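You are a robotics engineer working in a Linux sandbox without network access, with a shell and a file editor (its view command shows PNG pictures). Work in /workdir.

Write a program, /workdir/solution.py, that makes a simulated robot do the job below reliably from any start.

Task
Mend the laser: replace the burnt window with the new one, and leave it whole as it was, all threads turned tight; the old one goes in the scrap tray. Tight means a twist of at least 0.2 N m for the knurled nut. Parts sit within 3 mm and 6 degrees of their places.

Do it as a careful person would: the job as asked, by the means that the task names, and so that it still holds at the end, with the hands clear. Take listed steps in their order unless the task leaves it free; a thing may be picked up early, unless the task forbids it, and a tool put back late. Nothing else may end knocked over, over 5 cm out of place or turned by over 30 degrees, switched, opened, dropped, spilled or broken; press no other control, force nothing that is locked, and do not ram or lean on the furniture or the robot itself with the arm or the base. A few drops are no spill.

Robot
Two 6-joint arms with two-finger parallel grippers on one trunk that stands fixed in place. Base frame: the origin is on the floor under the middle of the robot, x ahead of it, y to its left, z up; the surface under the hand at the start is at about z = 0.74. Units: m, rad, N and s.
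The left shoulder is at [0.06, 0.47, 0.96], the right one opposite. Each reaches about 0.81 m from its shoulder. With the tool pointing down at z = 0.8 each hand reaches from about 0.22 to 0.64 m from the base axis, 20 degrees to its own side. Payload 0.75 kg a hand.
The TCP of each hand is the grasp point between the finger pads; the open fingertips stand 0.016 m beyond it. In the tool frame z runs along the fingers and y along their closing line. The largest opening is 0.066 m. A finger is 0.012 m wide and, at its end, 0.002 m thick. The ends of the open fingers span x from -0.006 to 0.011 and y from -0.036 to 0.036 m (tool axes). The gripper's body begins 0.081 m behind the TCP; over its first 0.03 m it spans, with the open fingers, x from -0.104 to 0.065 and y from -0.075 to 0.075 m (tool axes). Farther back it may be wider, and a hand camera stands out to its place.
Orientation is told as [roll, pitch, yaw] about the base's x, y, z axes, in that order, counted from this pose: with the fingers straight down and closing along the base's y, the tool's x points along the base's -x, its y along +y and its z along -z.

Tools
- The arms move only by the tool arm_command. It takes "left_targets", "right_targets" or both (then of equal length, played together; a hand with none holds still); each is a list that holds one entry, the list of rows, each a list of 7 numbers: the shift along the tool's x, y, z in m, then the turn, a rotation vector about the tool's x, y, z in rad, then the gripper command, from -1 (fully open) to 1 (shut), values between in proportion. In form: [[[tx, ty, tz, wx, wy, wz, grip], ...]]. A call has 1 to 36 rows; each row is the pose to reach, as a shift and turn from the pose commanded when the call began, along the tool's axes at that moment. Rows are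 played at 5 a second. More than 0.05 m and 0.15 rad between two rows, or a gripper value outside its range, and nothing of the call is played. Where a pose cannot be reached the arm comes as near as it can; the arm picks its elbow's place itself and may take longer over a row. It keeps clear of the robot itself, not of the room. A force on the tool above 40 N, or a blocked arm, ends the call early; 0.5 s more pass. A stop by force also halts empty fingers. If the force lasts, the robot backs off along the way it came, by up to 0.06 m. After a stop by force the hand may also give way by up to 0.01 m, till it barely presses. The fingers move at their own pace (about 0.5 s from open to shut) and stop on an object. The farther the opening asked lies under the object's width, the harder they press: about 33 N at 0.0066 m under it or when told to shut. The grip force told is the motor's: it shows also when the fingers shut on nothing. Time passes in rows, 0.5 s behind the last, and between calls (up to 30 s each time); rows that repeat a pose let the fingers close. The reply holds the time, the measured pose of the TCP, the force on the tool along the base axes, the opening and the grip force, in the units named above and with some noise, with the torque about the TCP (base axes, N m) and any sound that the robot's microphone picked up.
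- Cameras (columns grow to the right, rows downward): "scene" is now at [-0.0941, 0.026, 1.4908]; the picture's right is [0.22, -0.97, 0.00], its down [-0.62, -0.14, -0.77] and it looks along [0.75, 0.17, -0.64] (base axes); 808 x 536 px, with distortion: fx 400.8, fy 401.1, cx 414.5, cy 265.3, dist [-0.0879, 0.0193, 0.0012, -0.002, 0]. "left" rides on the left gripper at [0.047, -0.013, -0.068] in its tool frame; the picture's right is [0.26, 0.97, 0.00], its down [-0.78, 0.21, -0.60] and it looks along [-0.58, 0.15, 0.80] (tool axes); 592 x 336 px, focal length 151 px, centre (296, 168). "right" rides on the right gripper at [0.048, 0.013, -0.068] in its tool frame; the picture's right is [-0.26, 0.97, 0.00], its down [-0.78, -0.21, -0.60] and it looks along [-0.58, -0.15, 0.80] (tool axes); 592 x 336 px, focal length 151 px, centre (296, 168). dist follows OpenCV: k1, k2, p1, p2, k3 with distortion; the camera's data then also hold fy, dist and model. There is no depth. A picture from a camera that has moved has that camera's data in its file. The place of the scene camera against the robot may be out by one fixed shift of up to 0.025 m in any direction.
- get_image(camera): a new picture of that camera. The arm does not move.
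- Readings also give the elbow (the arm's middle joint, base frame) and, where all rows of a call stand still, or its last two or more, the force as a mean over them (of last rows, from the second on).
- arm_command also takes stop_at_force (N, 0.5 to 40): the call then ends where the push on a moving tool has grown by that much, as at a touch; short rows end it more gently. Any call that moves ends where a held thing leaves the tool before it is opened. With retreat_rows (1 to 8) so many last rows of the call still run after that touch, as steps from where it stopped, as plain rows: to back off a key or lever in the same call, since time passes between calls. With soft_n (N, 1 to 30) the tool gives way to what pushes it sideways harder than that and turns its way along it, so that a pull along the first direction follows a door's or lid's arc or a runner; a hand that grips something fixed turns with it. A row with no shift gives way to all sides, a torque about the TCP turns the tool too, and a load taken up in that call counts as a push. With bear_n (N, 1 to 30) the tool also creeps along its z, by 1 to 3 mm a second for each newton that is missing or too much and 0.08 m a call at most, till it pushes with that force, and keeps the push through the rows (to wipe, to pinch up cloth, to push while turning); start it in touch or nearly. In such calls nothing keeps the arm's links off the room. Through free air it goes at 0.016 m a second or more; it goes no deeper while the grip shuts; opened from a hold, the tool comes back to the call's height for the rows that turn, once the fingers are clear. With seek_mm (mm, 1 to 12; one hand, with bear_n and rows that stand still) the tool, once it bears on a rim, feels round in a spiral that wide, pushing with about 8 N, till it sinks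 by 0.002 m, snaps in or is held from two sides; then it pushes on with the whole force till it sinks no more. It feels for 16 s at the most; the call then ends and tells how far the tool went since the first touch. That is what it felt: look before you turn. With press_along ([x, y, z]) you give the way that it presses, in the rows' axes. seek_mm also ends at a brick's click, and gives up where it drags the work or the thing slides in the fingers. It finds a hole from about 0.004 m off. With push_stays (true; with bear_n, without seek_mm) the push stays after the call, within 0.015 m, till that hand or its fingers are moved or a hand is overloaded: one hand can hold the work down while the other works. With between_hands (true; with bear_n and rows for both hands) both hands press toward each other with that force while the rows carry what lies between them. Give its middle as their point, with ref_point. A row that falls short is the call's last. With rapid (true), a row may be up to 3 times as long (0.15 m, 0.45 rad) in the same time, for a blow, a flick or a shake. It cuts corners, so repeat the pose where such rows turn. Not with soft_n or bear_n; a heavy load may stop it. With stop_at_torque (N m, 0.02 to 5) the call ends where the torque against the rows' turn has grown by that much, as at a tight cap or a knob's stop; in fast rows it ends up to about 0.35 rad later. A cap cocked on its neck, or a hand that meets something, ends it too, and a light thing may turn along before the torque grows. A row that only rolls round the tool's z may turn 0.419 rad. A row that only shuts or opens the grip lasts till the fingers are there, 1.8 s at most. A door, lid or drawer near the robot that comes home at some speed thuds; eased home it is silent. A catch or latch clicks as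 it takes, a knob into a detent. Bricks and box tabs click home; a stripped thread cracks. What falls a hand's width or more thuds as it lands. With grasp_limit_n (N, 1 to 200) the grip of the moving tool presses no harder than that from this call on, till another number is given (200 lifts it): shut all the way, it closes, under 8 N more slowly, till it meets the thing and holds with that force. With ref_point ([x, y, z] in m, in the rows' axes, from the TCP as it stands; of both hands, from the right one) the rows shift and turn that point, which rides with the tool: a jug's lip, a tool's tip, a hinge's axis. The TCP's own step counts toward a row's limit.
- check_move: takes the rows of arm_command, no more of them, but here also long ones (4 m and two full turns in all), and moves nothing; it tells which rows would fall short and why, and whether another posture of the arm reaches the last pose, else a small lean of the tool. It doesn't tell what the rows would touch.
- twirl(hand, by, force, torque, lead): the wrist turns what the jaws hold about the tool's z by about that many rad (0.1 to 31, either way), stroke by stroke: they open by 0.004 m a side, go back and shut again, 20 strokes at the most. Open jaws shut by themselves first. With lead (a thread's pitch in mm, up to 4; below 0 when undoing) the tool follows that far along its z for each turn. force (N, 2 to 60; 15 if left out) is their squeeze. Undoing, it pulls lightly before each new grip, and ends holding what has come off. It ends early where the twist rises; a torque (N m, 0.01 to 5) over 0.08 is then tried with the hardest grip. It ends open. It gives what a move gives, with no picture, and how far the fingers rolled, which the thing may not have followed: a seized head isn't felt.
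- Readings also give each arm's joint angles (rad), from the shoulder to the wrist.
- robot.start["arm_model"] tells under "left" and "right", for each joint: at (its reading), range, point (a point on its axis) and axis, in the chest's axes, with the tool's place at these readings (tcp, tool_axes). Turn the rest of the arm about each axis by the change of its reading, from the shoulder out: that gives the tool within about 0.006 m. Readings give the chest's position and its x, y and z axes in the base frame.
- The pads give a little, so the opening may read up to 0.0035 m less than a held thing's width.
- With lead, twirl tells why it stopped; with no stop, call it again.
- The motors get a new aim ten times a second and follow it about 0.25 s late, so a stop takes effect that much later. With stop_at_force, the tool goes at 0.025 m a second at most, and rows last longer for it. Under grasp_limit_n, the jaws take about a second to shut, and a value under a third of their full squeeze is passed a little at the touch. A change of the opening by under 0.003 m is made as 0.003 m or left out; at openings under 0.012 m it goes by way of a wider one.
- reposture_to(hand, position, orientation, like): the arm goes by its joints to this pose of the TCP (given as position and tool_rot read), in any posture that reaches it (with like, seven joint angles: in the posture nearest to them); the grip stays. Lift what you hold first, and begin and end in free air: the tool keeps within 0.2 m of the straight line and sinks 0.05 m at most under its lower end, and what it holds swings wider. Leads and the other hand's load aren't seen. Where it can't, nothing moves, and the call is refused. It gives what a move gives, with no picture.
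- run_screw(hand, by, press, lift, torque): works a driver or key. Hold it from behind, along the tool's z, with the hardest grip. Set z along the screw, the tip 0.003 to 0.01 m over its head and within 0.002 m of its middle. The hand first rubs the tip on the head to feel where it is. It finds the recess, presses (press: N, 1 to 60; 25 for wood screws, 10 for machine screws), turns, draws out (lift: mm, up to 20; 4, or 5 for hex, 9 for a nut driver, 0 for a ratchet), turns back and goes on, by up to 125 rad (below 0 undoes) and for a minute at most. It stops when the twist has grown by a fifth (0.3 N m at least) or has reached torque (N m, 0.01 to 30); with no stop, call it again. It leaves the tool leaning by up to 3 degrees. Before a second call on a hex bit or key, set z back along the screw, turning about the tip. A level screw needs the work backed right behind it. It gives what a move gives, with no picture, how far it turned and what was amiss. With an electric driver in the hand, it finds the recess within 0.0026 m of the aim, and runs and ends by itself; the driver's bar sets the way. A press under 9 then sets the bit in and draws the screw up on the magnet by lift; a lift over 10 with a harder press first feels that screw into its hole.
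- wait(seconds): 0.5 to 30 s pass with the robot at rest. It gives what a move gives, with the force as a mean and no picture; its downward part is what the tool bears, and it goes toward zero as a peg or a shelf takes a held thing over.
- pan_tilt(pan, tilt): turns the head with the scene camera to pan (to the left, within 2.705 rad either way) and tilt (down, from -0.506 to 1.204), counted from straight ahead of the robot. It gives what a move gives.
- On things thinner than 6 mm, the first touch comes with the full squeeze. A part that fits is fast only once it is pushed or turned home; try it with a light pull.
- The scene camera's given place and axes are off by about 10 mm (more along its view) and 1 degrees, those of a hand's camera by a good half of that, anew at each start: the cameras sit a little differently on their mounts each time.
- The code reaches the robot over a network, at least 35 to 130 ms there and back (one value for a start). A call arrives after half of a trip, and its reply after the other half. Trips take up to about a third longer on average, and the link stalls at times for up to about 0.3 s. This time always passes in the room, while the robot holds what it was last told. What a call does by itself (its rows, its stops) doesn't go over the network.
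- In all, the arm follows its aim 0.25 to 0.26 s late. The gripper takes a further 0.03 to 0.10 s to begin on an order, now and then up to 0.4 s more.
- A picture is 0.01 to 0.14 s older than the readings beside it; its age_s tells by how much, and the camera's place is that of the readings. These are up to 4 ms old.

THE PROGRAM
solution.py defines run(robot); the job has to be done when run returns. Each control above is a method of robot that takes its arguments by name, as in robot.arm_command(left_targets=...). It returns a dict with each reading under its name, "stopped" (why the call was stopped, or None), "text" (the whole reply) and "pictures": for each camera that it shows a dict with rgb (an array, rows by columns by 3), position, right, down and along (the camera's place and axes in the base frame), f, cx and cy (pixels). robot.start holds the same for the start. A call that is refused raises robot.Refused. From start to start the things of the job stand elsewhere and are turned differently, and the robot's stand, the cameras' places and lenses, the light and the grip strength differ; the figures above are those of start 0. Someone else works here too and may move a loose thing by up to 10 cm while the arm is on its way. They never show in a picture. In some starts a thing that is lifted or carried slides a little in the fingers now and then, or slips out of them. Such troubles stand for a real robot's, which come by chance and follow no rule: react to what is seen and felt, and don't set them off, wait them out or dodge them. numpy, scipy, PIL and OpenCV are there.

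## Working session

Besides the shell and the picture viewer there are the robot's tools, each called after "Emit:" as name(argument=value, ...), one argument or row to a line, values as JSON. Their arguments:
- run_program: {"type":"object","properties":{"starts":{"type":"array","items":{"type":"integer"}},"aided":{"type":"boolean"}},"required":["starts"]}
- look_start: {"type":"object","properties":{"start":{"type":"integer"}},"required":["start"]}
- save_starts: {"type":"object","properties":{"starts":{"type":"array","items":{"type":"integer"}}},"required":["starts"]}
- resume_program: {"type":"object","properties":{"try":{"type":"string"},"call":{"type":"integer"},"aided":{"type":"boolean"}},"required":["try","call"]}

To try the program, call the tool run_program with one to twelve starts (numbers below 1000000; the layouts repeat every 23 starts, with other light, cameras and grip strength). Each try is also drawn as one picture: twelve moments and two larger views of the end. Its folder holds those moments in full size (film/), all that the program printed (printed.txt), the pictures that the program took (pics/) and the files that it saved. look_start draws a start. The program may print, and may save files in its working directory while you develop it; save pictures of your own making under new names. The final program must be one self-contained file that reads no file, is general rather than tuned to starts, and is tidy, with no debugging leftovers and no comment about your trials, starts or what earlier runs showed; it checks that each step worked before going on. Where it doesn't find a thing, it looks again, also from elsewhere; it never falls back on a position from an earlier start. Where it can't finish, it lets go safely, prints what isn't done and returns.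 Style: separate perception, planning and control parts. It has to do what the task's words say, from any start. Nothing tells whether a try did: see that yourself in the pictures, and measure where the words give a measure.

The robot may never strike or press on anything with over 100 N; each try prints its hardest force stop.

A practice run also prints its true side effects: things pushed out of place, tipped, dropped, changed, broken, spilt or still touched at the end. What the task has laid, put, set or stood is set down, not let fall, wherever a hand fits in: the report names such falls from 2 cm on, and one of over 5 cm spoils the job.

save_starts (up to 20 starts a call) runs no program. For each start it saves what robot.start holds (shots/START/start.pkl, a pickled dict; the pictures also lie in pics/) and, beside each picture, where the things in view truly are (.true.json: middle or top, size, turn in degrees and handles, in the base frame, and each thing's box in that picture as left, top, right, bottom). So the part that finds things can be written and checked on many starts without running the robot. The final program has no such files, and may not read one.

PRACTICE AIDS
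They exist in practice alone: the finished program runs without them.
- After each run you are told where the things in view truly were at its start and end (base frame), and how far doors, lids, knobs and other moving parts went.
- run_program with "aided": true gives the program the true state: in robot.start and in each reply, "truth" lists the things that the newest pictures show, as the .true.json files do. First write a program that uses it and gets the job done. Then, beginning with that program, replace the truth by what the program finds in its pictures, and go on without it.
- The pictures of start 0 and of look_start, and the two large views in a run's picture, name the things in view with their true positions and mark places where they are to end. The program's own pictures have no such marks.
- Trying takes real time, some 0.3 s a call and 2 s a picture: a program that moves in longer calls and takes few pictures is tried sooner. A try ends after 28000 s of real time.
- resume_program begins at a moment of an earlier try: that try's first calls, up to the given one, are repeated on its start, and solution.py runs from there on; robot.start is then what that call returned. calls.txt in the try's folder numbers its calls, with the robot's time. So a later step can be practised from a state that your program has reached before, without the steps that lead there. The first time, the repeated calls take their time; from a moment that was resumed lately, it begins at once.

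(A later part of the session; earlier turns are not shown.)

```bash
cd /workdir; cat dev/src/a_geom.py dev/src/b_model.py dev/src/c_view.py
```

```text
"""Replaces the burnt window of the laser.

The nuts, the nozzle and the air jet block come off and are parked on the
table, the burnt window goes into the scrap tray, and the laser is put together
again on the new window. The file holds, in this order: geometry, the shapes of
the things, perception, planning, control and the job itself.
"""

import itertools
from collections import namedtuple
from contextlib import suppress
from functools import lru_cache

import cv2
import numpy as np
from scipy.spatial import ConvexHull
from scipy.spatial.transform import Rotation

MM = 0.001
DEG = np.pi / 180
UP = np.array([0.0, 0.0, 1.0])
TOOL_DOWN = np.diag([-1.0, 1.0, -1.0])
HALF_TURN = np.diag([-1.0, -1.0, 1.0, 1.0])


class Trouble(Exception):
    """A step did not work out."""


class Blocked(Trouble):
    """An arm was stopped on its way."""


class Slipped(Trouble):
    """The held thing has left the fingers."""


# ======================================================================
# Geometry
# ======================================================================

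def turn(vector):
    return Rotation.from_rotvec(vector).as_matrix()


def turn_of(matrix):
    return Rotation.from_matrix(matrix).as_rotvec()


def pose(place=(0, 0, 0), axes=np.eye(3)):
    out = np.eye(4)
    out[:3, :3], out[:3, 3] = axes, place
    return out


def level_pose(place, yaw=0.0):
    return pose(place, turn(UP * yaw))


def inverse(T):
    return pose(-T[:3, :3].T @ T[:3, 3], T[:3, :3].T)


def carry(T, points):
    return np.asarray(points, float) @ T[:3, :3].T + T[:3, 3]


def shifted(T, by):
    return pose(T[:3, 3] + by, T[:3, :3])


def backed(T, by):
    """A tool's pose drawn back along its own axis."""
    return shifted(T, -by * T[:3, 2])


def gap(T, goal):
    """The shift and the turn that lead from one pose to another."""
    return goal[:3, 3] - T[:3, 3], turn_of(goal[:3, :3] @ T[:3, :3].T)


def nearest_turn(matrix):
    u, _, v = np.linalg.svd(matrix)
    return u @ v


def yaw_of(T):
    return np.arctan2(T[1, 0] - T[0, 1], T[0, 0] + T[1, 1])


def tilt_of(T):
    return np.arccos(np.clip(T[2, 2], -1, 1))


def unit(vector):
    return np.asarray(vector, float) / max(np.linalg.norm(vector), 1e-12)


def wrap(angle, period=2 * np.pi):
    return (angle + period / 2) % period - period / 2


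def ramp(value, start, end):
    return np.clip((value - start) / (end - start), 0, 1)


def grid(*axes):
    return np.array(list(itertools.product(*axes)), float)


def apart(T, other):
    """The level distance between two poses."""
    return np.linalg.norm(T[:2, 3] - other[:2, 3])


def line_marks(start, end, count):
    """Points along a straight edge, with their tangents."""
    start, end = np.array(start, float), np.array(end, float)
    share = (np.arange(count) + 0.5) / count
    return start + share[:, None] * (end - start), np.tile(unit(end - start), (count, 1))


def ring_marks(centre, radius, count):
    """Points around a level circle, with their tangents."""
    angle = (np.arange(count) + 0.5) * 2 * np.pi / count
    cos, sin = np.cos(angle), np.sin(angle)
    return np.array(centre) + radius * np.c_[cos, sin, 0 * cos], np.c_[-sin, cos, 0 * cos]


class Hull:
    """A convex solid that hides what lies behind it; margin swells it."""

    def __init__(self, corners, margin):
        self.corners = corners
        self.planes = np.unique(ConvexHull(corners).equations.round(7), axis=0)
        self.planes[:, 3] -= margin

    def marks(self, eye):
        return []

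    def swollen(self, margin):
        return Hull(self.corners, margin)

    def clearance(self, points):
        return (points @ self.planes[:, :3].T + self.planes[:, 3]).max(axis=1).min()

    def hides(self, eye, points):
        rate = (points - eye) @ self.planes[:, :3].T
        rate = np.where(abs(rate) < 1e-12, 1e-12, rate)
        cut = -(self.planes[:, :3] @ eye + self.planes[:, 3]) / rate
        enter = np.where(rate < 0, cut, 0).max(axis=1)
        leave = np.where(rate > 0, cut, 1).min(axis=1)
        return np.maximum(enter, 0) < np.minimum(leave, 1)


class Box(Hull):
    """A box about the z axis, with so many marks on its x, y and z edges."""

    def __init__(self, half_x, half_y, low, high, counts=(12, 26, 3)):
        corners = grid((-half_x, half_x), (-half_y, half_y), (low, high))
        super().__init__(corners, -0.3 * MM)
        self.edges = [line_marks(corners[i], corners[i + bit], count)
                      for bit, count in zip((4, 2, 1), counts) for i in range(8)
                      if count and not i & bit]

    def marks(self, eye):
        return self.edges


class Cone:
    """An upright cylinder or cut cone, with so many marks on its lower rim, upper rim and flanks."""

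    def __init__(self, centre, low, high, radius, top_radius=None, counts=(28, 28, 6)):
        self.centre, self.low, self.high = np.array(centre, float), low, high
        self.radius, self.top_radius = radius, top_radius or radius
        self.slope = (self.top_radius - radius) / (high - low)
        self.counts = counts

    def swollen(self, margin):
        return Cone(self.centre, self.low - margin, self.high + margin, self.radius + margin, self.top_radius + margin)

    def marks(self, eye):
        out = [ring_marks((*self.centre, self.low), self.radius, self.counts[0]),
               ring_marks((*self.centre, self.high), self.top_radius, self.counts[1])]
        away = eye[:2] - self.centre
        cos = (self.radius + self.slope * (eye[2] - self.low)) / max(np.linalg.norm(away), 1e-6)
        if abs(cos) < 1:
            for angle in np.arctan2(away[1], away[0]) + np.arccos(cos) * np.array([-1, 1]):
                way = np.array([np.cos(angle), np.sin(angle)])
                out.append(line_marks((*self.centre + self.radius * way, self.low),
                                      (*self.centre + self.top_radius * way, self.high),
                                      self.counts[2]))
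        return out

    def hides(self, eye, points):
        skin = 0.3 * MM
        ray = points - eye
        rise = np.where(abs(ray[:, 2]) < 1e-9, 1e-9, ray[:, 2])
        ends = np.sort(np.clip((np.array([[self.low + skin], [self.high - skin]]) - eye[2]) / rise, 0, 1), 0)
        radius = self.radius - skin + self.slope * (eye[2] - self.low)
        away = eye[:2] - self.centre
        a = (ray[:, :2] ** 2).sum(axis=1) - (self.slope * rise) ** 2
        b = ray[:, :2] @ away - radius * self.slope * rise
        at = np.vstack([ends, np.clip(-b / np.maximum(a, 1e-12), *ends)])
        inside = (a * at ** 2 + 2 * b * at + away @ away - radius ** 2).min(axis=0) < 0
        return inside & (ends[1] > ends[0])


class Drawing:
    """Edges on a surface: holes, labels."""

    def __init__(self, *edges):
        self.edges = list(edges)

    def marks(self, eye):
        return self.edges

    def swollen(self, margin):
        return self

    def hides(self, eye, points):
        return np.zeros(len(points), bool)


def swollen(things, margin):
    return [([solid.swollen(margin) for solid in shape], T) for shape, T in things]


def hidden(things, eye, points):
    """Which points lie behind one of the (shape, pose) pairs."""
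    clear = np.ones(len(points), bool)
    for shape, T in things:
        back = inverse(T)
        for solid in shape:
            clear[clear] = ~solid.hides(carry(back, eye), carry(back, points[clear]))
    return ~clear


def clearance(things, points):
    """About how far the points keep from the hulls of (shape, pose) pairs."""
    return min(solid.clearance(carry(inverse(T), points)) for shape, T in things for solid in shape)


# ======================================================================
# What the things look like. Each has its origin in the middle of its
# underside, z up and y along its length.
# ======================================================================

TABLE_Z = 0.74
STUD_Y, STUD_TOP = 48 * MM, 126 * MM
THREAD_START = 121 * MM
BODY_TOP, LASER_TOP = 80 * MM, 147 * MM
PLATE_X, PLATE_Y = 22 * MM, 60 * MM
NUT_NECK, NUT_HEIGHT, NUT_RADIUS = 13 * MM, 25.6 * MM, 12.7 * MM
BASE_HALF = (49.2 * MM, 84.2 * MM)
TRAY_FLOOR = 4 * MM


def plate_shape(thickness, *extras):
    holes = [ring_marks((0, y, thickness), 4 * MM, 10) for y in (-STUD_Y, STUD_Y)]
    return [Box(PLATE_X, PLATE_Y, 0, thickness), Drawing(*holes), *extras]


def body_shape():
    label = np.array([(-25.5, -43.4, 43.4), (-25.5, 43.4, 43.4), (-25.5, 43.4, 69.8), (-25.5, -43.4, 69.8)]) * MM
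    shape = [Box(*BASE_HALF, 0, 9.6 * MM, (24, 36, 0)),
             Box(25.4 * MM, 60.3 * MM, 9.6 * MM, BODY_TOP, (12, 26, 12)),
             Box(35.3 * MM, 44.4 * MM, 9.6 * MM, 35.6 * MM, (14, 14, 3)),
             Drawing(*[line_marks(label[i - 1], label[i], (5, 20)[i % 2]) for i in range(4)])]
    shape += [Cone((x * 38.2 * MM, y * 75 * MM), 9.6 * MM, 14.8 * MM, 4.2 * MM, counts=(8, 8, 1))
              for x in (-1, 1) for y in (-1, 1)]
    for y in (-STUD_Y, STUD_Y):
        shape += [Cone((0, y), BODY_TOP, STUD_TOP - 1.5 * MM, 3 * MM, counts=(6, 6, 10)),
                  Cone((0, y), STUD_TOP - 1.5 * MM, STUD_TOP, 3 * MM, 1.8 * MM, counts=(6, 6, 1))]
    return shape


PLATFORM = ([Hull(grid((-0.3, 0.168), (-0.6, 0.6), (0.5, 0.86)), 0)], np.eye(4))
BODY = body_shape()
STUD_END = [Cone((0, 0), 0, 9.5 * MM, 3 * MM, counts=(10, 10, 8)),
            Cone((0, 0), 9.5 * MM, 11 * MM, 3 * MM, 1.8 * MM, counts=(1, 14, 1))]
BODY_BULK = BODY[:3] + [Box(4 * MM, STUD_Y + 4 * MM, BODY_TOP, STUD_TOP)]


# How well colours match; they come as redness, blueness and brightness against the table.
def red(colours):
    return ramp(colours[..., 0] + colours[..., 1], 0.4, 0.7) * ramp(colours[..., 0], 0.3, 0.5)


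def copper(colours):
    return ramp(colours[..., 0], 0.1, 0.25) * ramp(colours[..., 1], -0.03, -0.15)


def blue(colours):
    return ramp(colours[..., 1] - colours[..., 0], 0.45, 0.8)


def glassy(colours):
    return ramp(colours[..., 0], -0.15, -0.22)


def grey(colours):
    steel = ramp(colours[..., 1] - colours[..., 0], 0.08, 0.17) * ramp(colours[..., 2], -1.4, -0.9)
    return steel * (1 - blue(colours)) * (1 - glassy(colours))


def bare(colours):
    return (abs(colours[..., 0]) < 0.09) & (abs(colours[..., 1]) < 0.09)


# bulk: hulls that enclose it; half: half the outline; level: the height at which its colour is looked
# for; width: what the fingers read on it; tips: how far over its underside the fingertips hold it.
Kind = namedtuple("Kind", "shape bulk colour half height level mass width tips")
NUT = Kind([Cone((0, 0), 0, NUT_NECK, 6.7 * MM, counts=(20, 1, 4)),
            Cone((0, 0), NUT_NECK, 24.9 * MM, NUT_RADIUS, counts=(24, 40, 4)),
            Cone((0, 0), 24.9 * MM, NUT_HEIGHT, NUT_RADIUS, 12 * MM, counts=(1, 40, 1))],
           [Box(NUT_RADIUS, NUT_RADIUS, 0, NUT_HEIGHT)],
           grey, (NUT_RADIUS, NUT_RADIUS), NUT_HEIGHT, 19 * MM, 0.05, 24.3 * MM, 12 * MM)
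# The marks of a nut spread evenly, and its bore, to tell which way up it lies.
FALLEN_NUT = [Cone((0, 0), 0, NUT_NECK, 6.7 * MM, counts=(16, 10, 6)), Cone((0, 0), NUT_NECK, 25.3 * MM, NUT_RADIUS),
              Drawing(ring_marks((0, 0, 0), 2.8 * MM, 10))]
NOZZLE = Kind(plate_shape(7.2 * MM, Cone((0, 0), 7.2 * MM, 35.2 * MM, 16 * MM, 6.7 * MM)),
              [Box(PLATE_X, PLATE_Y, 0, 7.2 * MM), Box(16 * MM, 16 * MM, 0, 35.2 * MM)],
              copper, (PLATE_X, PLATE_Y), 35.2 * MM, 5 * MM, 0.5, 43.5 * MM, 2.5 * MM)
BLOCK = Kind(plate_shape(14.8 * MM, Drawing(ring_marks((0, 0, 14.8 * MM), 13 * MM, 16))),
             [Box(PLATE_X, PLATE_Y + 11 * MM, 0, 14.8 * MM)],
             grey, (PLATE_X, PLATE_Y), 14.8 * MM, 8 * MM, 0.25, 43.5 * MM, 4.5 * MM)
WINDOW = Kind(plate_shape(13 * MM, Drawing(ring_marks((0, 0, 13 * MM), 14.5 * MM, 16))),
              [Box(PLATE_X, PLATE_Y, 0, 13 * MM)],
              blue, (PLATE_X, PLATE_Y), 13 * MM, 7 * MM, 0.2, 43.5 * MM, 5 * MM)
TRAY = Kind([Box(57 * MM, 87 * MM, 0, 30 * MM, (20, 30, 0))],
            [Hull(grid(xs, ys, (0, 30)) * MM, 0) for side in (-1, 1)
             for xs, ys in (((50 * side, 57 * side), (-87, 87)), ((-57, 57), (80 * side, 87 * side)))],
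            red, (57 * MM, 87 * MM), 30 * MM, 15 * MM, 0, 0, 0)
NUT_CORNERS = np.vstack([ring_marks((0, 0, z), radius, 24)[0] for z, radius in
                         ((0, 6.7 * MM), (NUT_NECK, NUT_RADIUS), (NUT_HEIGHT, NUT_RADIUS))])


def thickness(kind):
    return kind.shape[0].corners[:, 2].max()


def lowest(kind, T):
    """The height of the lowest point of a part."""
    return carry(T, kind.shape[0].corners if kind is not NUT else NUT_CORNERS)[:, 2].min()


def on_edge(T):
    return abs(T[2, 0]) > 0.8


def resting(kind, spin):
    """The pose of a part that is turned by spin and rests on z = 0, its middle over the origin."""
    T = pose(axes=turn(spin))
    return shifted(T, (*-kind.level * T[:2, 2], -lowest(kind, T)))


# A finger in the tool frame, y counted outward from its pad: the two corners
# of its end, then points on its far edge and on its back.
FINGER = np.array([(8.3, 0.5, 16.5), (-1.3, 0.1, 15.3), (-25.6, 6.7, -51.8), (18.7, 25.8, -37.9)]) * MM
FINGER_BLADE = np.vstack([FINGER, np.array([(18.7, 2, -37.9), (-25.6, 30, -51.8)]) * MM])
FINGER_ROOT = np.array([(x, y, z) for y in (3, 31) for x, z in
                        ((16, -30), (25, -36), (25, -50), (5, -85), (-30, -85), (-27, -52))]) * MM
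FINGERTIP = np.array([3.5, 0, 16]) * MM
# The near face of the gripper's body: its rail, the bracket that crosses it, and the camera.
LENS = np.array([47, 0, -68]) * MM
PALM = np.vstack([grid(np.linspace(-28, 28, 7), np.linspace(-75, 75, 19), [-81]) * MM,
                  grid(np.linspace(-104, 65, 22), np.linspace(-28, 28, 7), [-81]) * MM,
                  grid((-10, 10), (-25, 0, 25), [0]) * MM + LENS])


def finger_shape(opening):
    return [Hull((part + (0, opening / 2, 0)) * (1, side, 1), 1.2 * MM)
            for part in (FINGER_BLADE, FINGER_ROOT) for side in (-1, 1)]


@lru_cache(maxsize=None)
def finger_points(opening):
    """Points spread over both fingers."""
    pairs = np.array([pair for part in (FINGER_BLADE, FINGER_ROOT) for pair in itertools.combinations(part, 2)])
    points = np.vstack([pairs[:, 0] + share * (pairs[:, 1] - pairs[:, 0]) for share in np.linspace(0, 1, 6)])
    return np.vstack([(points + (0, opening / 2, 0)) * (1, side, 1) for side in (-1, 1)])


def finger_marks(opening):
    """Marks on the fingers' outline; the tangents run with the dark side on one hand."""
    edges = []
    for side in (-1, 1):
        corner = (FINGER + (0, opening / 2, 0)) * (1, side, 1)
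        for i, j, count, begin, end in ((0, 1, 5, 0.2, 0.8), (1, 2, 24, 0.04, 0.9), (3, 0, 16, 0.3, 0.95)):
            run = corner[j] - corner[i]
            points, tangents = line_marks(corner[i] + begin * run, corner[i] + end * run, count)
            edges.append((points, tangents * side))
    return [np.vstack(part) for part in zip(*edges)]


# ======================================================================
# Perception: fitting shapes to the edges in a picture
# ======================================================================

def camera_pose(picture):
    return pose(picture["position"], nearest_turn(np.array([picture["right"], picture["down"], picture["along"]]).T))


class View:
    """One picture, the pose of its camera and the things known to block its sight."""

    def __init__(self, picture, camera, screens=()):
        self.rgb = np.asarray(picture["rgb"])
        self.camera, self.screens = camera, list(screens)
        self.focal = np.array([picture["f"], picture.get("fy", picture["f"])], float)
        self.centre = np.array([picture["cx"], picture["cy"]]) - 0.5
        self.warp = np.array(picture.get("dist", np.zeros(5)), float)
        self.size = np.array(self.rgb.shape[1::-1])
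        level = max(np.percentile(self.rgb[::4, ::4].mean(axis=2), 80), 30.0)
        light = self.rgb.astype(np.float32) / np.float32(level)
        r, _, b = cv2.split(cv2.GaussianBlur(light, (0, 0), 1.0))
        # Edges are looked for in the three colours and in the hue, which parts steel from shadow.
        self.tone = np.dstack([cv2.GaussianBlur(np.sqrt(0.6 * light + 0.01), (0, 0), 0.6), 1.5 * (b - r) / (b + r + 0.25)])
        self._ridges = None

    def correct(self, motion):
        """Moves the camera, and the screens that ride with it."""
        self.camera = motion @ self.camera
        self.screens = [(shape, motion @ T) for shape, T in self.screens]

    def pixels(self, points):
        """Where points of the camera frame show."""
        flat = points[..., :2] / np.maximum(points[..., 2:], 1e-4)
        if self.warp.any():
            k1, k2, p1, p2, k3 = self.warp
            x, y = np.clip(flat[..., 0], -3, 3), np.clip(flat[..., 1], -3, 3)
            r2 = x * x + y * y
            swell = 1 + r2 * (k1 + r2 * (k2 + r2 * k3))
            flat = np.stack([x * swell + 2 * p1 * x * y + p2 * (r2 + 2 * x * x),
                             y * swell + p1 * (r2 + 2 * y * y) + 2 * p2 * x * y], -1)
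        return flat * self.focal + self.centre

    def project(self, points):
        return self.pixels(carry(inverse(self.camera), points))

    def normals(self, points, tangents):
        run = self.pixels(points + 1e-5 * tangents) - self.pixels(points)
        run /= np.linalg.norm(run, axis=-1, keepdims=True) + 1e-15
        return np.stack([-run[..., 1], run[..., 0]], -1)

    def shows(self, points, screens=()):
        """Which points are in the picture and behind nothing."""
        local = carry(inverse(self.camera), points)
        at = self.pixels(local)
        clear = (local[:, 2] > 0.01) & (at > 3).all(axis=1) & (at < self.size - 4).all(axis=1)
        clear[clear] = ~hidden(self.screens + list(screens), self.camera[:3, 3], points[clear])
        return clear

    def marks(self, things):
        """The edge points of (shape, pose) pairs that can be seen, with their tangents."""
        points, tangents = [], []
        for shape, T in things:
            eye = carry(inverse(T), self.camera[:3, 3])
            for edge in (edge for solid in shape for edge in solid.marks(eye)):
                points.append(carry(T, edge[0]))
                tangents.append(edge[1] @ T[:3, :3].T)
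        points, tangents = np.vstack(points), np.vstack(tangents)
        clear = self.shows(points, things)
        return points[clear], tangents[clear]

    def edges_across(self, at, normals, reach, rising=False):
        """Offsets and strengths of the edges along each normal; rising keeps dark-to-light ones."""
        steps = np.arange(-reach - 0.5, reach + 0.6, 0.5)
        along = np.c_[-normals[:, 1], normals[:, 0]]
        profile = 0
        for side in (-1, 0, 1):
            grid = (at[:, None] + steps[:, None] * normals[:, None] + side * along[:, None]).astype(np.float32)
            profile = profile + cv2.remap(self.tone, grid[..., 0], grid[..., 1], cv2.INTER_LINEAR,
                                          borderMode=cv2.BORDER_REPLICATE)
        slope = (profile[:, 2:] - profile[:, :-2]) / 3
        slope = slope[..., :3].mean(axis=2) if rising else np.linalg.norm(slope, axis=2)
        before, peak, after = slope[:, :-2], slope[:, 1:-1], slope[:, 2:]
        found = (peak > before) & (peak >= after) & (peak > 0.015)
        offset = steps[2:-2] + 0.25 * (before - after) / np.minimum(before - 2 * peak + after, -1e-9)
        return np.where(found, offset, 1e3), np.where(found, np.minimum(peak / 0.06, 1), 0)

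    def ridges(self):
        """Blurred edge strength for eight directions of the normal."""
        if self._ridges is None:
            dx, dy = (cv2.Sobel(self.tone, cv2.CV_32F, *order, scale=1 / 8) for order in ((1, 0), (0, 1)))
            xx, xy, yy = (dx * dx).sum(axis=2), (dx * dy).sum(axis=2), (dy * dy).sum(axis=2)
            strength = np.clip((np.sqrt(xx + yy) - 0.012) / 0.04, 0, 1)
            angle = np.arctan2(2 * xy, xx - yy) / 2
            self._ridges = np.array([cv2.GaussianBlur(strength * np.cos(angle - k * np.pi / 8) ** 16, (0, 0), 2.0)
                                     for k in range(8)])
        return self._ridges


class Fit:
    """Slides a rigid group of things until its edges lie on those of a view.

    The group turns about and shifts along the axes of pivot; doubt holds the
    standard deviations of those three turns and three shifts. Afterwards
    motion is the correction found, score the share of marks that met an edge
    and count the number of marks in sight.
    """

    NOISE_PX = 2.0

    def __init__(self, view, things, pivot, doubt, tries=4):
        self.view, self.things, self.pivot = view, things, pivot
        self.doubt = np.array(doubt, float)
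        self.motion, self.score, self.count = np.eye(4), 0.0, 0
        self.spread = self.doubt
        trials = [self._refine(start, (2.5, 1.8, 1.2)) for start in self._starts(tries)]
        trials = [trial for trial in trials if trial]
        best = trials and self._refine(max(trials, key=self._merit)[0], (1.2, 0.9, 0.8))
        if best:
            self.change, self.score, self.count, self.spread = best
            self.motion = self._motion(self.change)

    def _motion(self, change):
        return self.pivot @ pose(change[3:], turn(change[:3])) @ inverse(self.pivot)

    def _merit(self, trial):
        return trial[1] - 0.004 * ((trial[0] / self.doubt) ** 2).sum()

    def _marks(self, change):
        motion = self._motion(change)
        return self.view.marks([(shape, motion @ T) for shape, T in self.things])

    def _starts(self, tries):
        """The prior guess, and the best distinct ones of many guesses around it."""
        starts = [np.zeros(6)]
        points, tangents = self._marks(starts[0])
        if tries < 2 or len(points) < 12:
            return starts
        view, dice = self.view, np.random.default_rng(1)
        few = dice.permutation(len(points))[:160]
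        to_camera = inverse(view.camera)
        normals = view.normals(carry(to_camera, points[few]), tangents[few] @ to_camera[:3, :3].T)
        layer = np.round(np.arctan2(normals[:, 1], normals[:, 0]) * 8 / np.pi).astype(int) % 8
        local = carry(inverse(self.pivot), points[few])
        guesses = dice.normal(size=(400 * tries, 6)) * self.doubt * 1.2
        for narrowing in (0.35, 0.15, 0):
            moved = local @ turn(guesses[:, :3]).transpose(0, 2, 1) + guesses[:, None, 3:]
            at = view.pixels(carry(to_camera @ self.pivot, moved))
            cell = np.clip(np.round(at), 0, view.size - 1).astype(int)
            merit = view.ridges()[layer, cell[..., 1], cell[..., 0]].mean(axis=1)
            order = np.argsort(0.001 * ((guesses / self.doubt) ** 2).sum(axis=1) - merit)
            if narrowing:
                kept = guesses[order[:10 * tries]]
                spawn = np.repeat(kept, 20, axis=0)
                guesses = np.vstack([kept, spawn + dice.normal(size=spawn.shape) * self.doubt * narrowing])
        chosen = []
        for i in order[:40 * tries]:
            if len(chosen) < tries and all(np.linalg.norm(at[i] - at[j], axis=1).mean() > 2.5 for j in chosen):
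                chosen.append(i)
        return starts + list(guesses[chosen])

    def _edges(self, at, normals, reach):
        return self.view.edges_across(at, normals, reach)

    def _refine(self, change, widths):
        view, to_camera = self.view, inverse(self.view.camera)
        axes = to_camera[:3, :3] @ self.pivot[:3, :3]
        prior = np.diag(self.doubt ** -2.0)
        for width in widths:
            points, tangents = self._marks(change)
            if len(points) < 12:
                return None
            points = carry(to_camera, points)
            normals = view.normals(points, tangents @ to_camera[:3, :3].T)
            offset, strength = self._edges(view.pixels(points), normals, np.ceil(2.5 * width + 1))
            depth = points[:, 2:]
            pull = view.focal[0] / depth * np.c_[normals, -(normals * points[:, :2]).sum(axis=1)[:, None] / depth]
            lever = points - carry(to_camera @ self.pivot, change[3:])
            slopes = np.c_[np.cross(lever, pull) @ axes, pull @ axes]
            step = np.zeros(6)
            for _ in range(4):
                miss = offset - (slopes @ step)[:, None]
                vote = strength * np.exp(-0.5 * (miss / width) ** 2)
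                total = vote.sum(axis=1)
                weighted = slopes.T * (total / (total + 0.2) / self.NOISE_PX ** 2)
                stiffness = weighted @ slopes + prior
                mean_miss = (vote * miss).sum(axis=1) / (total + 1e-9)
                step += np.linalg.solve(stiffness, weighted @ mean_miss - prior @ (change + step))
            change = change + step
        return change, vote.max(axis=1).mean(), len(points), np.sqrt(np.diag(np.linalg.inv(stiffness)))


class FingerFit(Fit):
    """Fits the outline of the dark fingers, with the tool frame as the world."""

    NOISE_PX = 1.0

    def __init__(self, view, opening, doubt):
        self.outline = finger_marks(opening)
        super().__init__(view, [], view.camera, doubt, tries=6)

    def _marks(self, change):
        motion = self._motion(change)
        points, tangents = carry(motion, self.outline[0]), self.outline[1] @ motion[:3, :3].T
        clear = self.view.shows(points)
        return points[clear], tangents[clear]

    def _edges(self, at, normals, reach):
        return self.view.edges_across(at, normals, reach, rising=True)
```

```bash
cd /workdir; cat dev/src/d_survey.py dev/src/e_chain.py
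```

```text
# ======================================================================
# Perception: finding things by their colour, and the cameras on the hands
# ======================================================================

class Overview:
    """A view laid out on a level grid, its colours taken relative to the table's."""

    STEP = 3 * MM
    CORNER = np.array([0.15, -0.6])
    CELLS = np.stack(np.meshgrid(np.arange(190), np.arange(420), indexing="ij"), -1) * STEP + CORNER
    # Beyond these cells are the leaflet, with its pictures of the parts, and the next table.
    WORKPLACE = (CELLS[..., 0] < 0.62) & (abs(CELLS[..., 1]) < 0.54)
    RIM = 11 * MM

    def __init__(self, view):
        self.view = view
        self.logs = np.log(cv2.GaussianBlur(view.rgb.astype(np.float32), (0, 0), 0.6) + 8)
        self.table = np.zeros(3, np.float32)
        colours, seen = self.layer(0)
        lit = seen & (abs(self.CELLS - (0.42, 0)) < (0.2, 0.5)).all(axis=2) & (colours[..., 2] > np.log(45))
        if lit.any():
            self.table = np.median(colours[lit], axis=0)

    def sample(self, points):
        """Redness, blueness and brightness at rows of points, and which are in sight."""
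        at = self.view.project(points).astype(np.float32)
        r, g, b = cv2.split(cv2.remap(self.logs, at[..., 0], at[..., 1], cv2.INTER_LINEAR))
        seen = self.view.shows(points.reshape(-1, 3)).reshape(r.shape)
        return np.dstack([r - g, b - g, (r + g + b) / 3]) - self.table, seen

    def layer(self, height):
        return self.sample(np.dstack([self.CELLS, np.full(self.CELLS.shape[:2], TABLE_Z + height)]))

    def bare_table(self):
        """Which cells show nothing but the table."""
        colours, seen = self.layer(0)
        return seen & bare(cv2.blur(colours, (3, 3)))

    def patch(self, T, half, height):
        """The colours seen on a level patch of a thing."""
        points = grid(np.linspace(-half[0], half[0], 9), np.linspace(-half[1], half[1], 15), [height])
        colours, seen = self.sample(carry(T, points)[None])
        return colours[seen]

    def shows(self, kind, T):
        """Whether the colour of that kind shows at a pose."""
        colours = self.patch(T, np.array(kind.half) * 0.7, kind.level)
        return len(colours) > 10 and kind.colour(colours).mean() > 0.4

    def is_clear(self, T):
        """Whether a window shows the green of clear glass, not soot."""
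        colours = self.patch(T, (6 * MM, 6 * MM), WINDOW.height)
        return len(colours) > 10 and glassy(colours).mean() > 0.5

    def search(self, kind, height=0.0, count=4, least=0.4):
        """The poses at which a patch of that kind's colour and outline stands out, the best first."""
        colours, seen = self.layer(height + kind.level)
        match, seen = (kind.colour(colours) * seen).astype(np.float32), seen.astype(np.float32)
        spill = min(kind.level, kind.height - kind.level)
        reach = int(np.hypot(*np.add(kind.half, spill + self.RIM)) / self.STEP)
        around = np.stack(np.mgrid[-reach:reach + 1, -reach:reach + 1], -1) * self.STEP
        yaws = [0.0] if kind is NUT else np.arange(-90, 90, 5) * DEG
        merits = []
        for yaw in yaws:
            local = around @ turn(UP * yaw)[:2, :2]
            beyond = np.linalg.norm(local, axis=2) - NUT_RADIUS if kind is NUT else (abs(local) - kind.half).max(axis=2)
            inner = ramp(beyond, self.STEP / 2, -self.STEP / 2)
            rim = ramp(beyond, 0, 2 * spill) * (beyond < spill + self.RIM)
            means = []
            for mask, share in ((inner, 0.6), (rim, 0.5)):
                mask = (mask / mask.sum()).astype(np.float32)
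                means.append(cv2.filter2D(match, -1, mask) / np.maximum(cv2.filter2D(seen, -1, mask), share))
            merits.append(means[0] - 1.5 * means[1])
        merit, best_yaw = np.max(merits, axis=0) * self.WORKPLACE, np.argmax(merits, axis=0)
        found = []
        while len(found) < count and merit.max() > least:
            cell = np.unravel_index(merit.argmax(), merit.shape)
            found.append(level_pose((*self.CELLS[cell], TABLE_Z + height), yaws[best_yaw[cell]]))
            merit[np.linalg.norm(self.CELLS - self.CELLS[cell], axis=2) < kind.half[1] + self.RIM] = 0
        return found

    def centred(self, kind, guess):
        """A level guess, moved to the middle of the patch of colour around it and turned along that."""
        colours, seen = self.layer(guess[2, 3] - TABLE_Z + 18 * MM)
        cells = self.CELLS[seen & (kind.colour(colours) > 0.5)]
        for _ in range(4):
            near = cells[(abs((cells - guess[:2, 3]) @ guess[:2, :2]) < np.add(kind.half, 0.018)).all(axis=1)]
            if len(near) < 10:
                break
            across = np.linalg.eigh(np.cov(near.T))[1][:, 0]
            guess = level_pose((*near.mean(axis=0), guess[2, 3]), np.arctan2(across[1], across[0]))
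        return guess


def fit_thing(view, shape, T, doubt, tries=4, least=0.55):
    """The pose of a thing that is expected at T, or None if it does not show there."""
    fit = Fit(view, [(shape, T)], T, doubt, tries)
    return fit.motion @ T if fit.score > least and fit.count >= 20 else None


def fit_loose(view, kind, T, doubt, tries, marks=20, shape=None):
    """How well a loose part shows near T with at least so many marks, and its pose; the axes of doubt are level ones."""
    fit = Fit(view, [(shape or kind.shape, T)], level_pose(carry(T, UP * kind.level), yaw_of(T)), doubt, tries)
    return fit.score * (fit.count >= marks), fit.motion @ T


def follow(view, part, distance, angle):
    """Brings the pose of a loose part up to date; tells whether it showed near the old one."""
    kind, tipping = part.kind, 0.01 if part.kind in (NUT, TRAY) else 0.04
    score, seen = fit_loose(view, kind, part.pose, [tipping, tipping, angle, distance, distance, 3 * MM], 8)
    # A nut may mirror the table, so its outline alone will do if that fits well.
    coloured = kind is TRAY or kind is NUT and score > 0.62 or Overview(view).shows(kind, seen)
    if score < (0.4 if kind is NUT else 0.52) or not coloured:
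        return False
    part.pose = seen
    return True


def attitudes(kind):
    """The ways in which a part may have come to rest."""
    if kind is NUT:
        on_side = [level_pose((0, 0, 0), yaw) @ resting(NUT, (np.pi / 2, 0, 0)) for yaw in np.arange(0, 360, 30) * DEG]
        return [resting(NUT, (0, 0, 0)), resting(NUT, (np.pi, 0, 0))] + on_side
    rolls = (0.35, 0.75, 1.2, np.pi / 2) + (2.08,) * (kind is NOZZLE)
    spins = [(0, roll, 0) for roll in rolls] + [(pitch, 0, 0) for pitch in (0.2, 0.55)]
    return [resting(kind, (0, 0, 0))] + [resting(kind, way * np.array(spin)) for spin in spins for way in (1, -1)]


def fit_fallen(view, part, guess, laser):
    """How well a part shows that has come to rest anyhow near a level guess, and its pose."""
    overview, kind = Overview(view), part.kind
    near = [T for T in overview.search(kind, guess[2, 3] - TABLE_Z) if apart(T, guess) < 0.045]
    guess = min(near, key=lambda T: apart(T, guess), default=guess)
    if kind is NUT:
        doubt = [0.03, 0.03, 0.15, 4 * MM, 4 * MM, 3 * MM]
        fits = [fit_loose(view, kind, guess @ A, doubt, 4, 40, FALLEN_NUT) for A in attitudes(kind)]
    else:
        middle, doubt = overview.centred(kind, guess), [0.09, 0.15, 0.08, 7 * MM, 10 * MM, 6 * MM]
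        fits = [fit_loose(view, kind, (guess if near and not on_edge(A) else middle) @ A, doubt, 6, 50) for A in attitudes(kind)]

    def likely(score, T):
        foot = np.r_[carry(T, UP * kind.level)[:2], lowest(kind, T) + 4 * MM]
        coloured = kind is NUT and score > 0.72 or overview.shows(kind, T)
        clean = not part.clean or on_edge(T) or overview.is_clear(T)
        return coloured and clean and (on_edge(T) or clearance([(BODY[:3], laser)], foot[None]) > 0)
    # The few marks of an upright nut also fit one that stands on its head.
    return max((fit for fit in fits if likely(*fit)), default=(0.0, None),
               key=lambda fit: fit[0] - 0.07 * (kind is NUT and fit[1][2, 2] > 0.7))


def suspects(view, part, others, heights, last):
    """Level poses at which a view shows what may be a part, and whether it plainly lies so.

    others are the things known to be elsewhere. The part is looked for at each
    of the heights; good likenesses near its last known place come first. Faint
    patches count too, for a plate on its edge shows little.
    """
    view.screens += swollen(others, 4 * MM)
    overview, kind, found = Overview(view), part.kind, []
    for height in heights:
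        for guess in overview.search(kind, height, least=0.4 if kind in (NUT, TRAY) else 0.22):
            score, T = fit_loose(view, kind, guess, [0.03, 0.04, 0.08, 6 * MM, 6 * MM, 3 * MM], 6)
            plain = kind is not NUT and score > (0.4 if kind is TRAY else 0.58) and tilt_of(T) < 0.14 and not height
            plain = plain and (kind is not WINDOW or overview.is_clear(T) == part.clean)
            guess = level_pose((*T[:2, 3], TABLE_Z), yaw_of(T)) if plain else guess
            found.append((apart(guess, last) - 0.3 * score - plain, guess, plain))
    return [suspect[1:] for suspect in sorted(found, key=lambda suspect: suspect[0])]


def unchanged(view, earlier, part, T, share=0.7):
    """Whether that share of a part's place at T is in sight, and looks as in an earlier view, if there is one."""
    points = carry(T, part.underside + UP * part.kind.level)
    x, y = np.round(view.project(points[view.shows(points)])).astype(int).T
    if earlier is None or len(x) < share * len(points):
        return False
    return (abs(view.tone[y, x] - earlier.tone[y, x]).max(axis=1) > 0.08).mean() < 0.1


class Scout:
    """The scene camera, set right by the laser."""

    def __init__(self, robot):
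        self.robot, self.error = robot, np.eye(4)

    def view(self):
        picture = self.robot.get_image(camera="scene")["pictures"]["scene"]
        return View(picture, self.error @ camera_pose(picture), [PLATFORM])

    def find_laser(self, things, seat):
        """The pose of the whole laser, given in its own frame with the seat of its nozzle."""
        for pan in (0.0, 0.3, -0.3):
            self.robot.pan_tilt(pan=pan, tilt=0.82)
            view = self.view()
            for guess in Overview(view).search(NOZZLE, seat[2, 3]):
                guess = guess @ inverse(seat)
                fit = Fit(view, [(shape, guess @ T) for shape, T in things], guess,
                          [0.01, 0.01, 0.06, 10 * MM, 7 * MM, 10 * MM], 6)
                if fit.score > 0.58:
                    seen = fit.motion @ guess
                    laser = level_pose((*seen[:2, 3], TABLE_Z), yaw_of(seen))
                    self.error = laser @ inverse(seen) @ self.error
                    return laser
        raise Trouble("the laser is not in sight")


class Eye:
    """The camera on a hand. Its fingers tell how it is mounted, the laser where the hand truly is."""

    def __init__(self, robot, arm):
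        self.robot, self.arm, self.mount = robot, arm, None

    def _picture(self):
        return self.robot.get_image(camera=self.arm.side)["pictures"][self.arm.side]

    def calibrate(self):
        picture = self._picture()
        view = View(picture, inverse(self.arm.reading) @ camera_pose(picture))
        fit = FingerFit(view, self.arm.opening, [0.006] * 3 + [4 * MM, 4 * MM, 10 * MM])
        if fit.score > 0.75:
            self.mount = inverse(fit.motion) @ view.camera
        return self.mount is not None

    def view(self):
        tool = self.arm.tool
        return View(self._picture(), tool @ self.mount, [(finger_shape(max(self.arm.opening, 0)), tool), PLATFORM])

    def sight(self, view, things, angle, distance, tries=3):
        """Corrects the arm's pose by things whose places are known; tells whether they showed."""
        tool = self.arm.tool
        fit = Fit(view, things, pose(tool[:3, 3]), [angle] * 3 + [distance] * 3, tries)
        if fit.score < 0.55 or fit.count < 15:
            return False
        self.arm.believe(inverse(fit.motion) @ tool)
        view.correct(inverse(fit.motion))
        return True


# ======================================================================
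# Planning: what an arm can reach
# ======================================================================

BASE, SHOULDER, ELBOW, ROLL = 0, 1, 2, 5
HAND_LENGTH = 0.1997
FULL_OPENING = 66 * MM


def hand_pose(place, yaw, lean=(0, 0, 0)):
    return pose(place, turn(lean) @ turn(UP * yaw) @ TOOL_DOWN)


def heading(T):
    """Splits a tool's orientation into its yaw and its lean."""
    axis = np.cross(UP, -T[:3, 2])
    lean = unit(axis) * np.arctan2(np.linalg.norm(axis), -T[2, 2])
    return yaw_of(turn(-lean) @ T[:3, :3] @ TOOL_DOWN), lean


def wrist_of(T):
    return T[:3, 3] - HAND_LENGTH * T[:3, 2]


def shares(steps):
    """How much of a move of so many steps is done after each row, easing in and out."""
    speeds = np.ones(int(steps) + 1)
    if steps > 2:
        speeds = np.r_[0.25, 0.5, 0.75, speeds[2:], 0.65, 0.3]
    return np.cumsum(speeds) / speeds.sum()


class Chain:
    """The six turning joints of one arm, as the robot describes them."""

    JOINTS = [0, 1, 3, 4, 5, 6]
    REACH = 0.603

    def __init__(self, start, side):
        model = start["arm_model"][side]
        chest = pose(start["chest position"], np.array(start["chest axes"]).T)
        self.rest = np.array(model["at"])[self.JOINTS]
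        self.range = np.array(model["range"])[self.JOINTS]
        self.points = carry(chest, np.array(model["point"])[self.JOINTS])
        self.axes = np.array([unit(chest[:3, :3] @ model["axis"][j]) for j in self.JOINTS])
        self.home = chest @ pose(model["tcp"], nearest_turn(np.array(model["tool_axes"]).T))
        self.shoulder, self.sign = self.points[SHOULDER], 1 if side == "left" else -1

    def tool(self, angles):
        """The tool's pose, and how it shifts and turns with each joint."""
        T, axes, points = np.eye(4), [], []
        for axis, point, spin in zip(self.axes, self.points, turn(self.axes * (angles - self.rest)[:, None])):
            axes.append(T[:3, :3] @ axis)
            points.append(carry(T, point))
            T = T @ pose(point - spin @ point, spin)
        T = T @ self.home
        return T, np.vstack([np.cross(axes, T[:3, 3] - np.array(points)).T, np.array(axes).T])

    def solve(self, goal, angles):
        """The joint angles for a pose, in the posture of the given ones."""
        for _ in range(40):
            T, rates = self.tool(angles)
            miss = np.concatenate(gap(T, goal))
            if abs(miss).max() < 1e-5:
                break
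            step = np.linalg.solve(rates.T @ rates + 1e-6 * np.eye(6), rates.T @ miss)
            angles = angles + step / max(1, abs(step).max() / 0.25)
            angles[ELBOW] = max(angles[ELBOW], 0.3)
        return angles

    def with_shoulder(self, angles, shoulder):
        """The same place of the tool from another shoulder angle, at the cost of a slight tilt."""
        rates = self.tool(angles)[1] * np.array([1, 1, 1, 0.02, 0.02, 0.02])[:, None]
        change = shoulder - angles[SHOULDER]
        others = np.linalg.lstsq(np.delete(rates, SHOULDER, axis=1), -rates[:, SHOULDER] * change, rcond=None)[0]
        return angles + np.insert(others, SHOULDER, change)

    def arc(self, angles, shoulder, elbow):
        """Poses along a turn of shoulder and elbow, with the hand's orientation kept."""
        start = self.tool(angles)[0]
        change = np.array([0, shoulder, elbow, 0, 0, 0])
        return [shifted(start, wrist_of(self.tool(angles + share * change)[0]) - wrist_of(start))
                for share in shares(max(abs(shoulder) / 0.035, abs(elbow) / 0.07))]

    def tuck(self, T, by):
        """Poses that swing the hand toward the shoulder about the wrist."""
        axis = unit(np.cross(UP, wrist_of(T) - self.shoulder))
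        about = pose(wrist_of(T))
        return [about @ pose(axes=turn(axis * by * share)) @ inverse(about) @ T for share in shares(by / 0.1)]

    def radius(self, T):
        return np.linalg.norm((T[:3, 3] - self.shoulder)[:2])

    def stretch(self, T):
        return np.linalg.norm(wrist_of(T) - self.shoulder)

    def bearing(self, T):
        away = wrist_of(T) - self.shoulder
        return np.arctan2(-self.sign * away[1], away[0])

    def roll(self, T):
        return wrap(self.bearing(T) + self.sign * heading(T)[0])

    def within_reach(self, T, stretch=REACH):
        """Leans a pose about its TCP until the wrist can be there."""
        for _ in range(6):
            excess = self.stretch(T) - stretch
            if excess < 1e-5:
                break
            axis = np.cross(T[:3, 2], unit(wrist_of(T) - self.shoulder))
            T = pose(T[:3, 3], turn(axis * excess / HAND_LENGTH / max(axis @ axis, 0.2)) @ T[:3, :3])
        return T

    def reaches(self, T, stretch=0.59):
        """Whether a pose leaves every joint some room."""
        if not 0.2 < self.stretch(T) < stretch or abs(self.roll(T)) > 2.85:
            return False
        angles = self.solve(T, np.array([self.bearing(T), 0.6, 1.2, 0.0, 1.3, self.roll(T)]))
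        room = np.minimum(angles - self.range[:, 0], self.range[:, 1] - angles)
        return bool((room > (0.1, 0.04, 0.1, 0.1, 0.1, 0.12)).all())

    def path(self, start, goal, pace):
        """Poses along the straight way, turning as the roll joint allows."""
        (yaw0, lean0), (yaw1, lean1) = heading(start), heading(goal)
        swing = wrap(yaw1 - yaw0)
        needed = self.sign * (self.roll(goal) - self.roll(start) - self.bearing(goal) + self.bearing(start))
        swing += 2 * np.pi * np.round((needed - swing) / (2 * np.pi))
        shift = goal[:3, 3] - start[:3, 3]
        steps = max(np.linalg.norm(shift) / pace, abs(swing) / 0.125, np.linalg.norm(lean1 - lean0) / 0.1)
        return [hand_pose(start[:3, 3] + s * shift, yaw0 + s * swing, lean0 + s * (lean1 - lean0))
                for s in shares(steps)]
```

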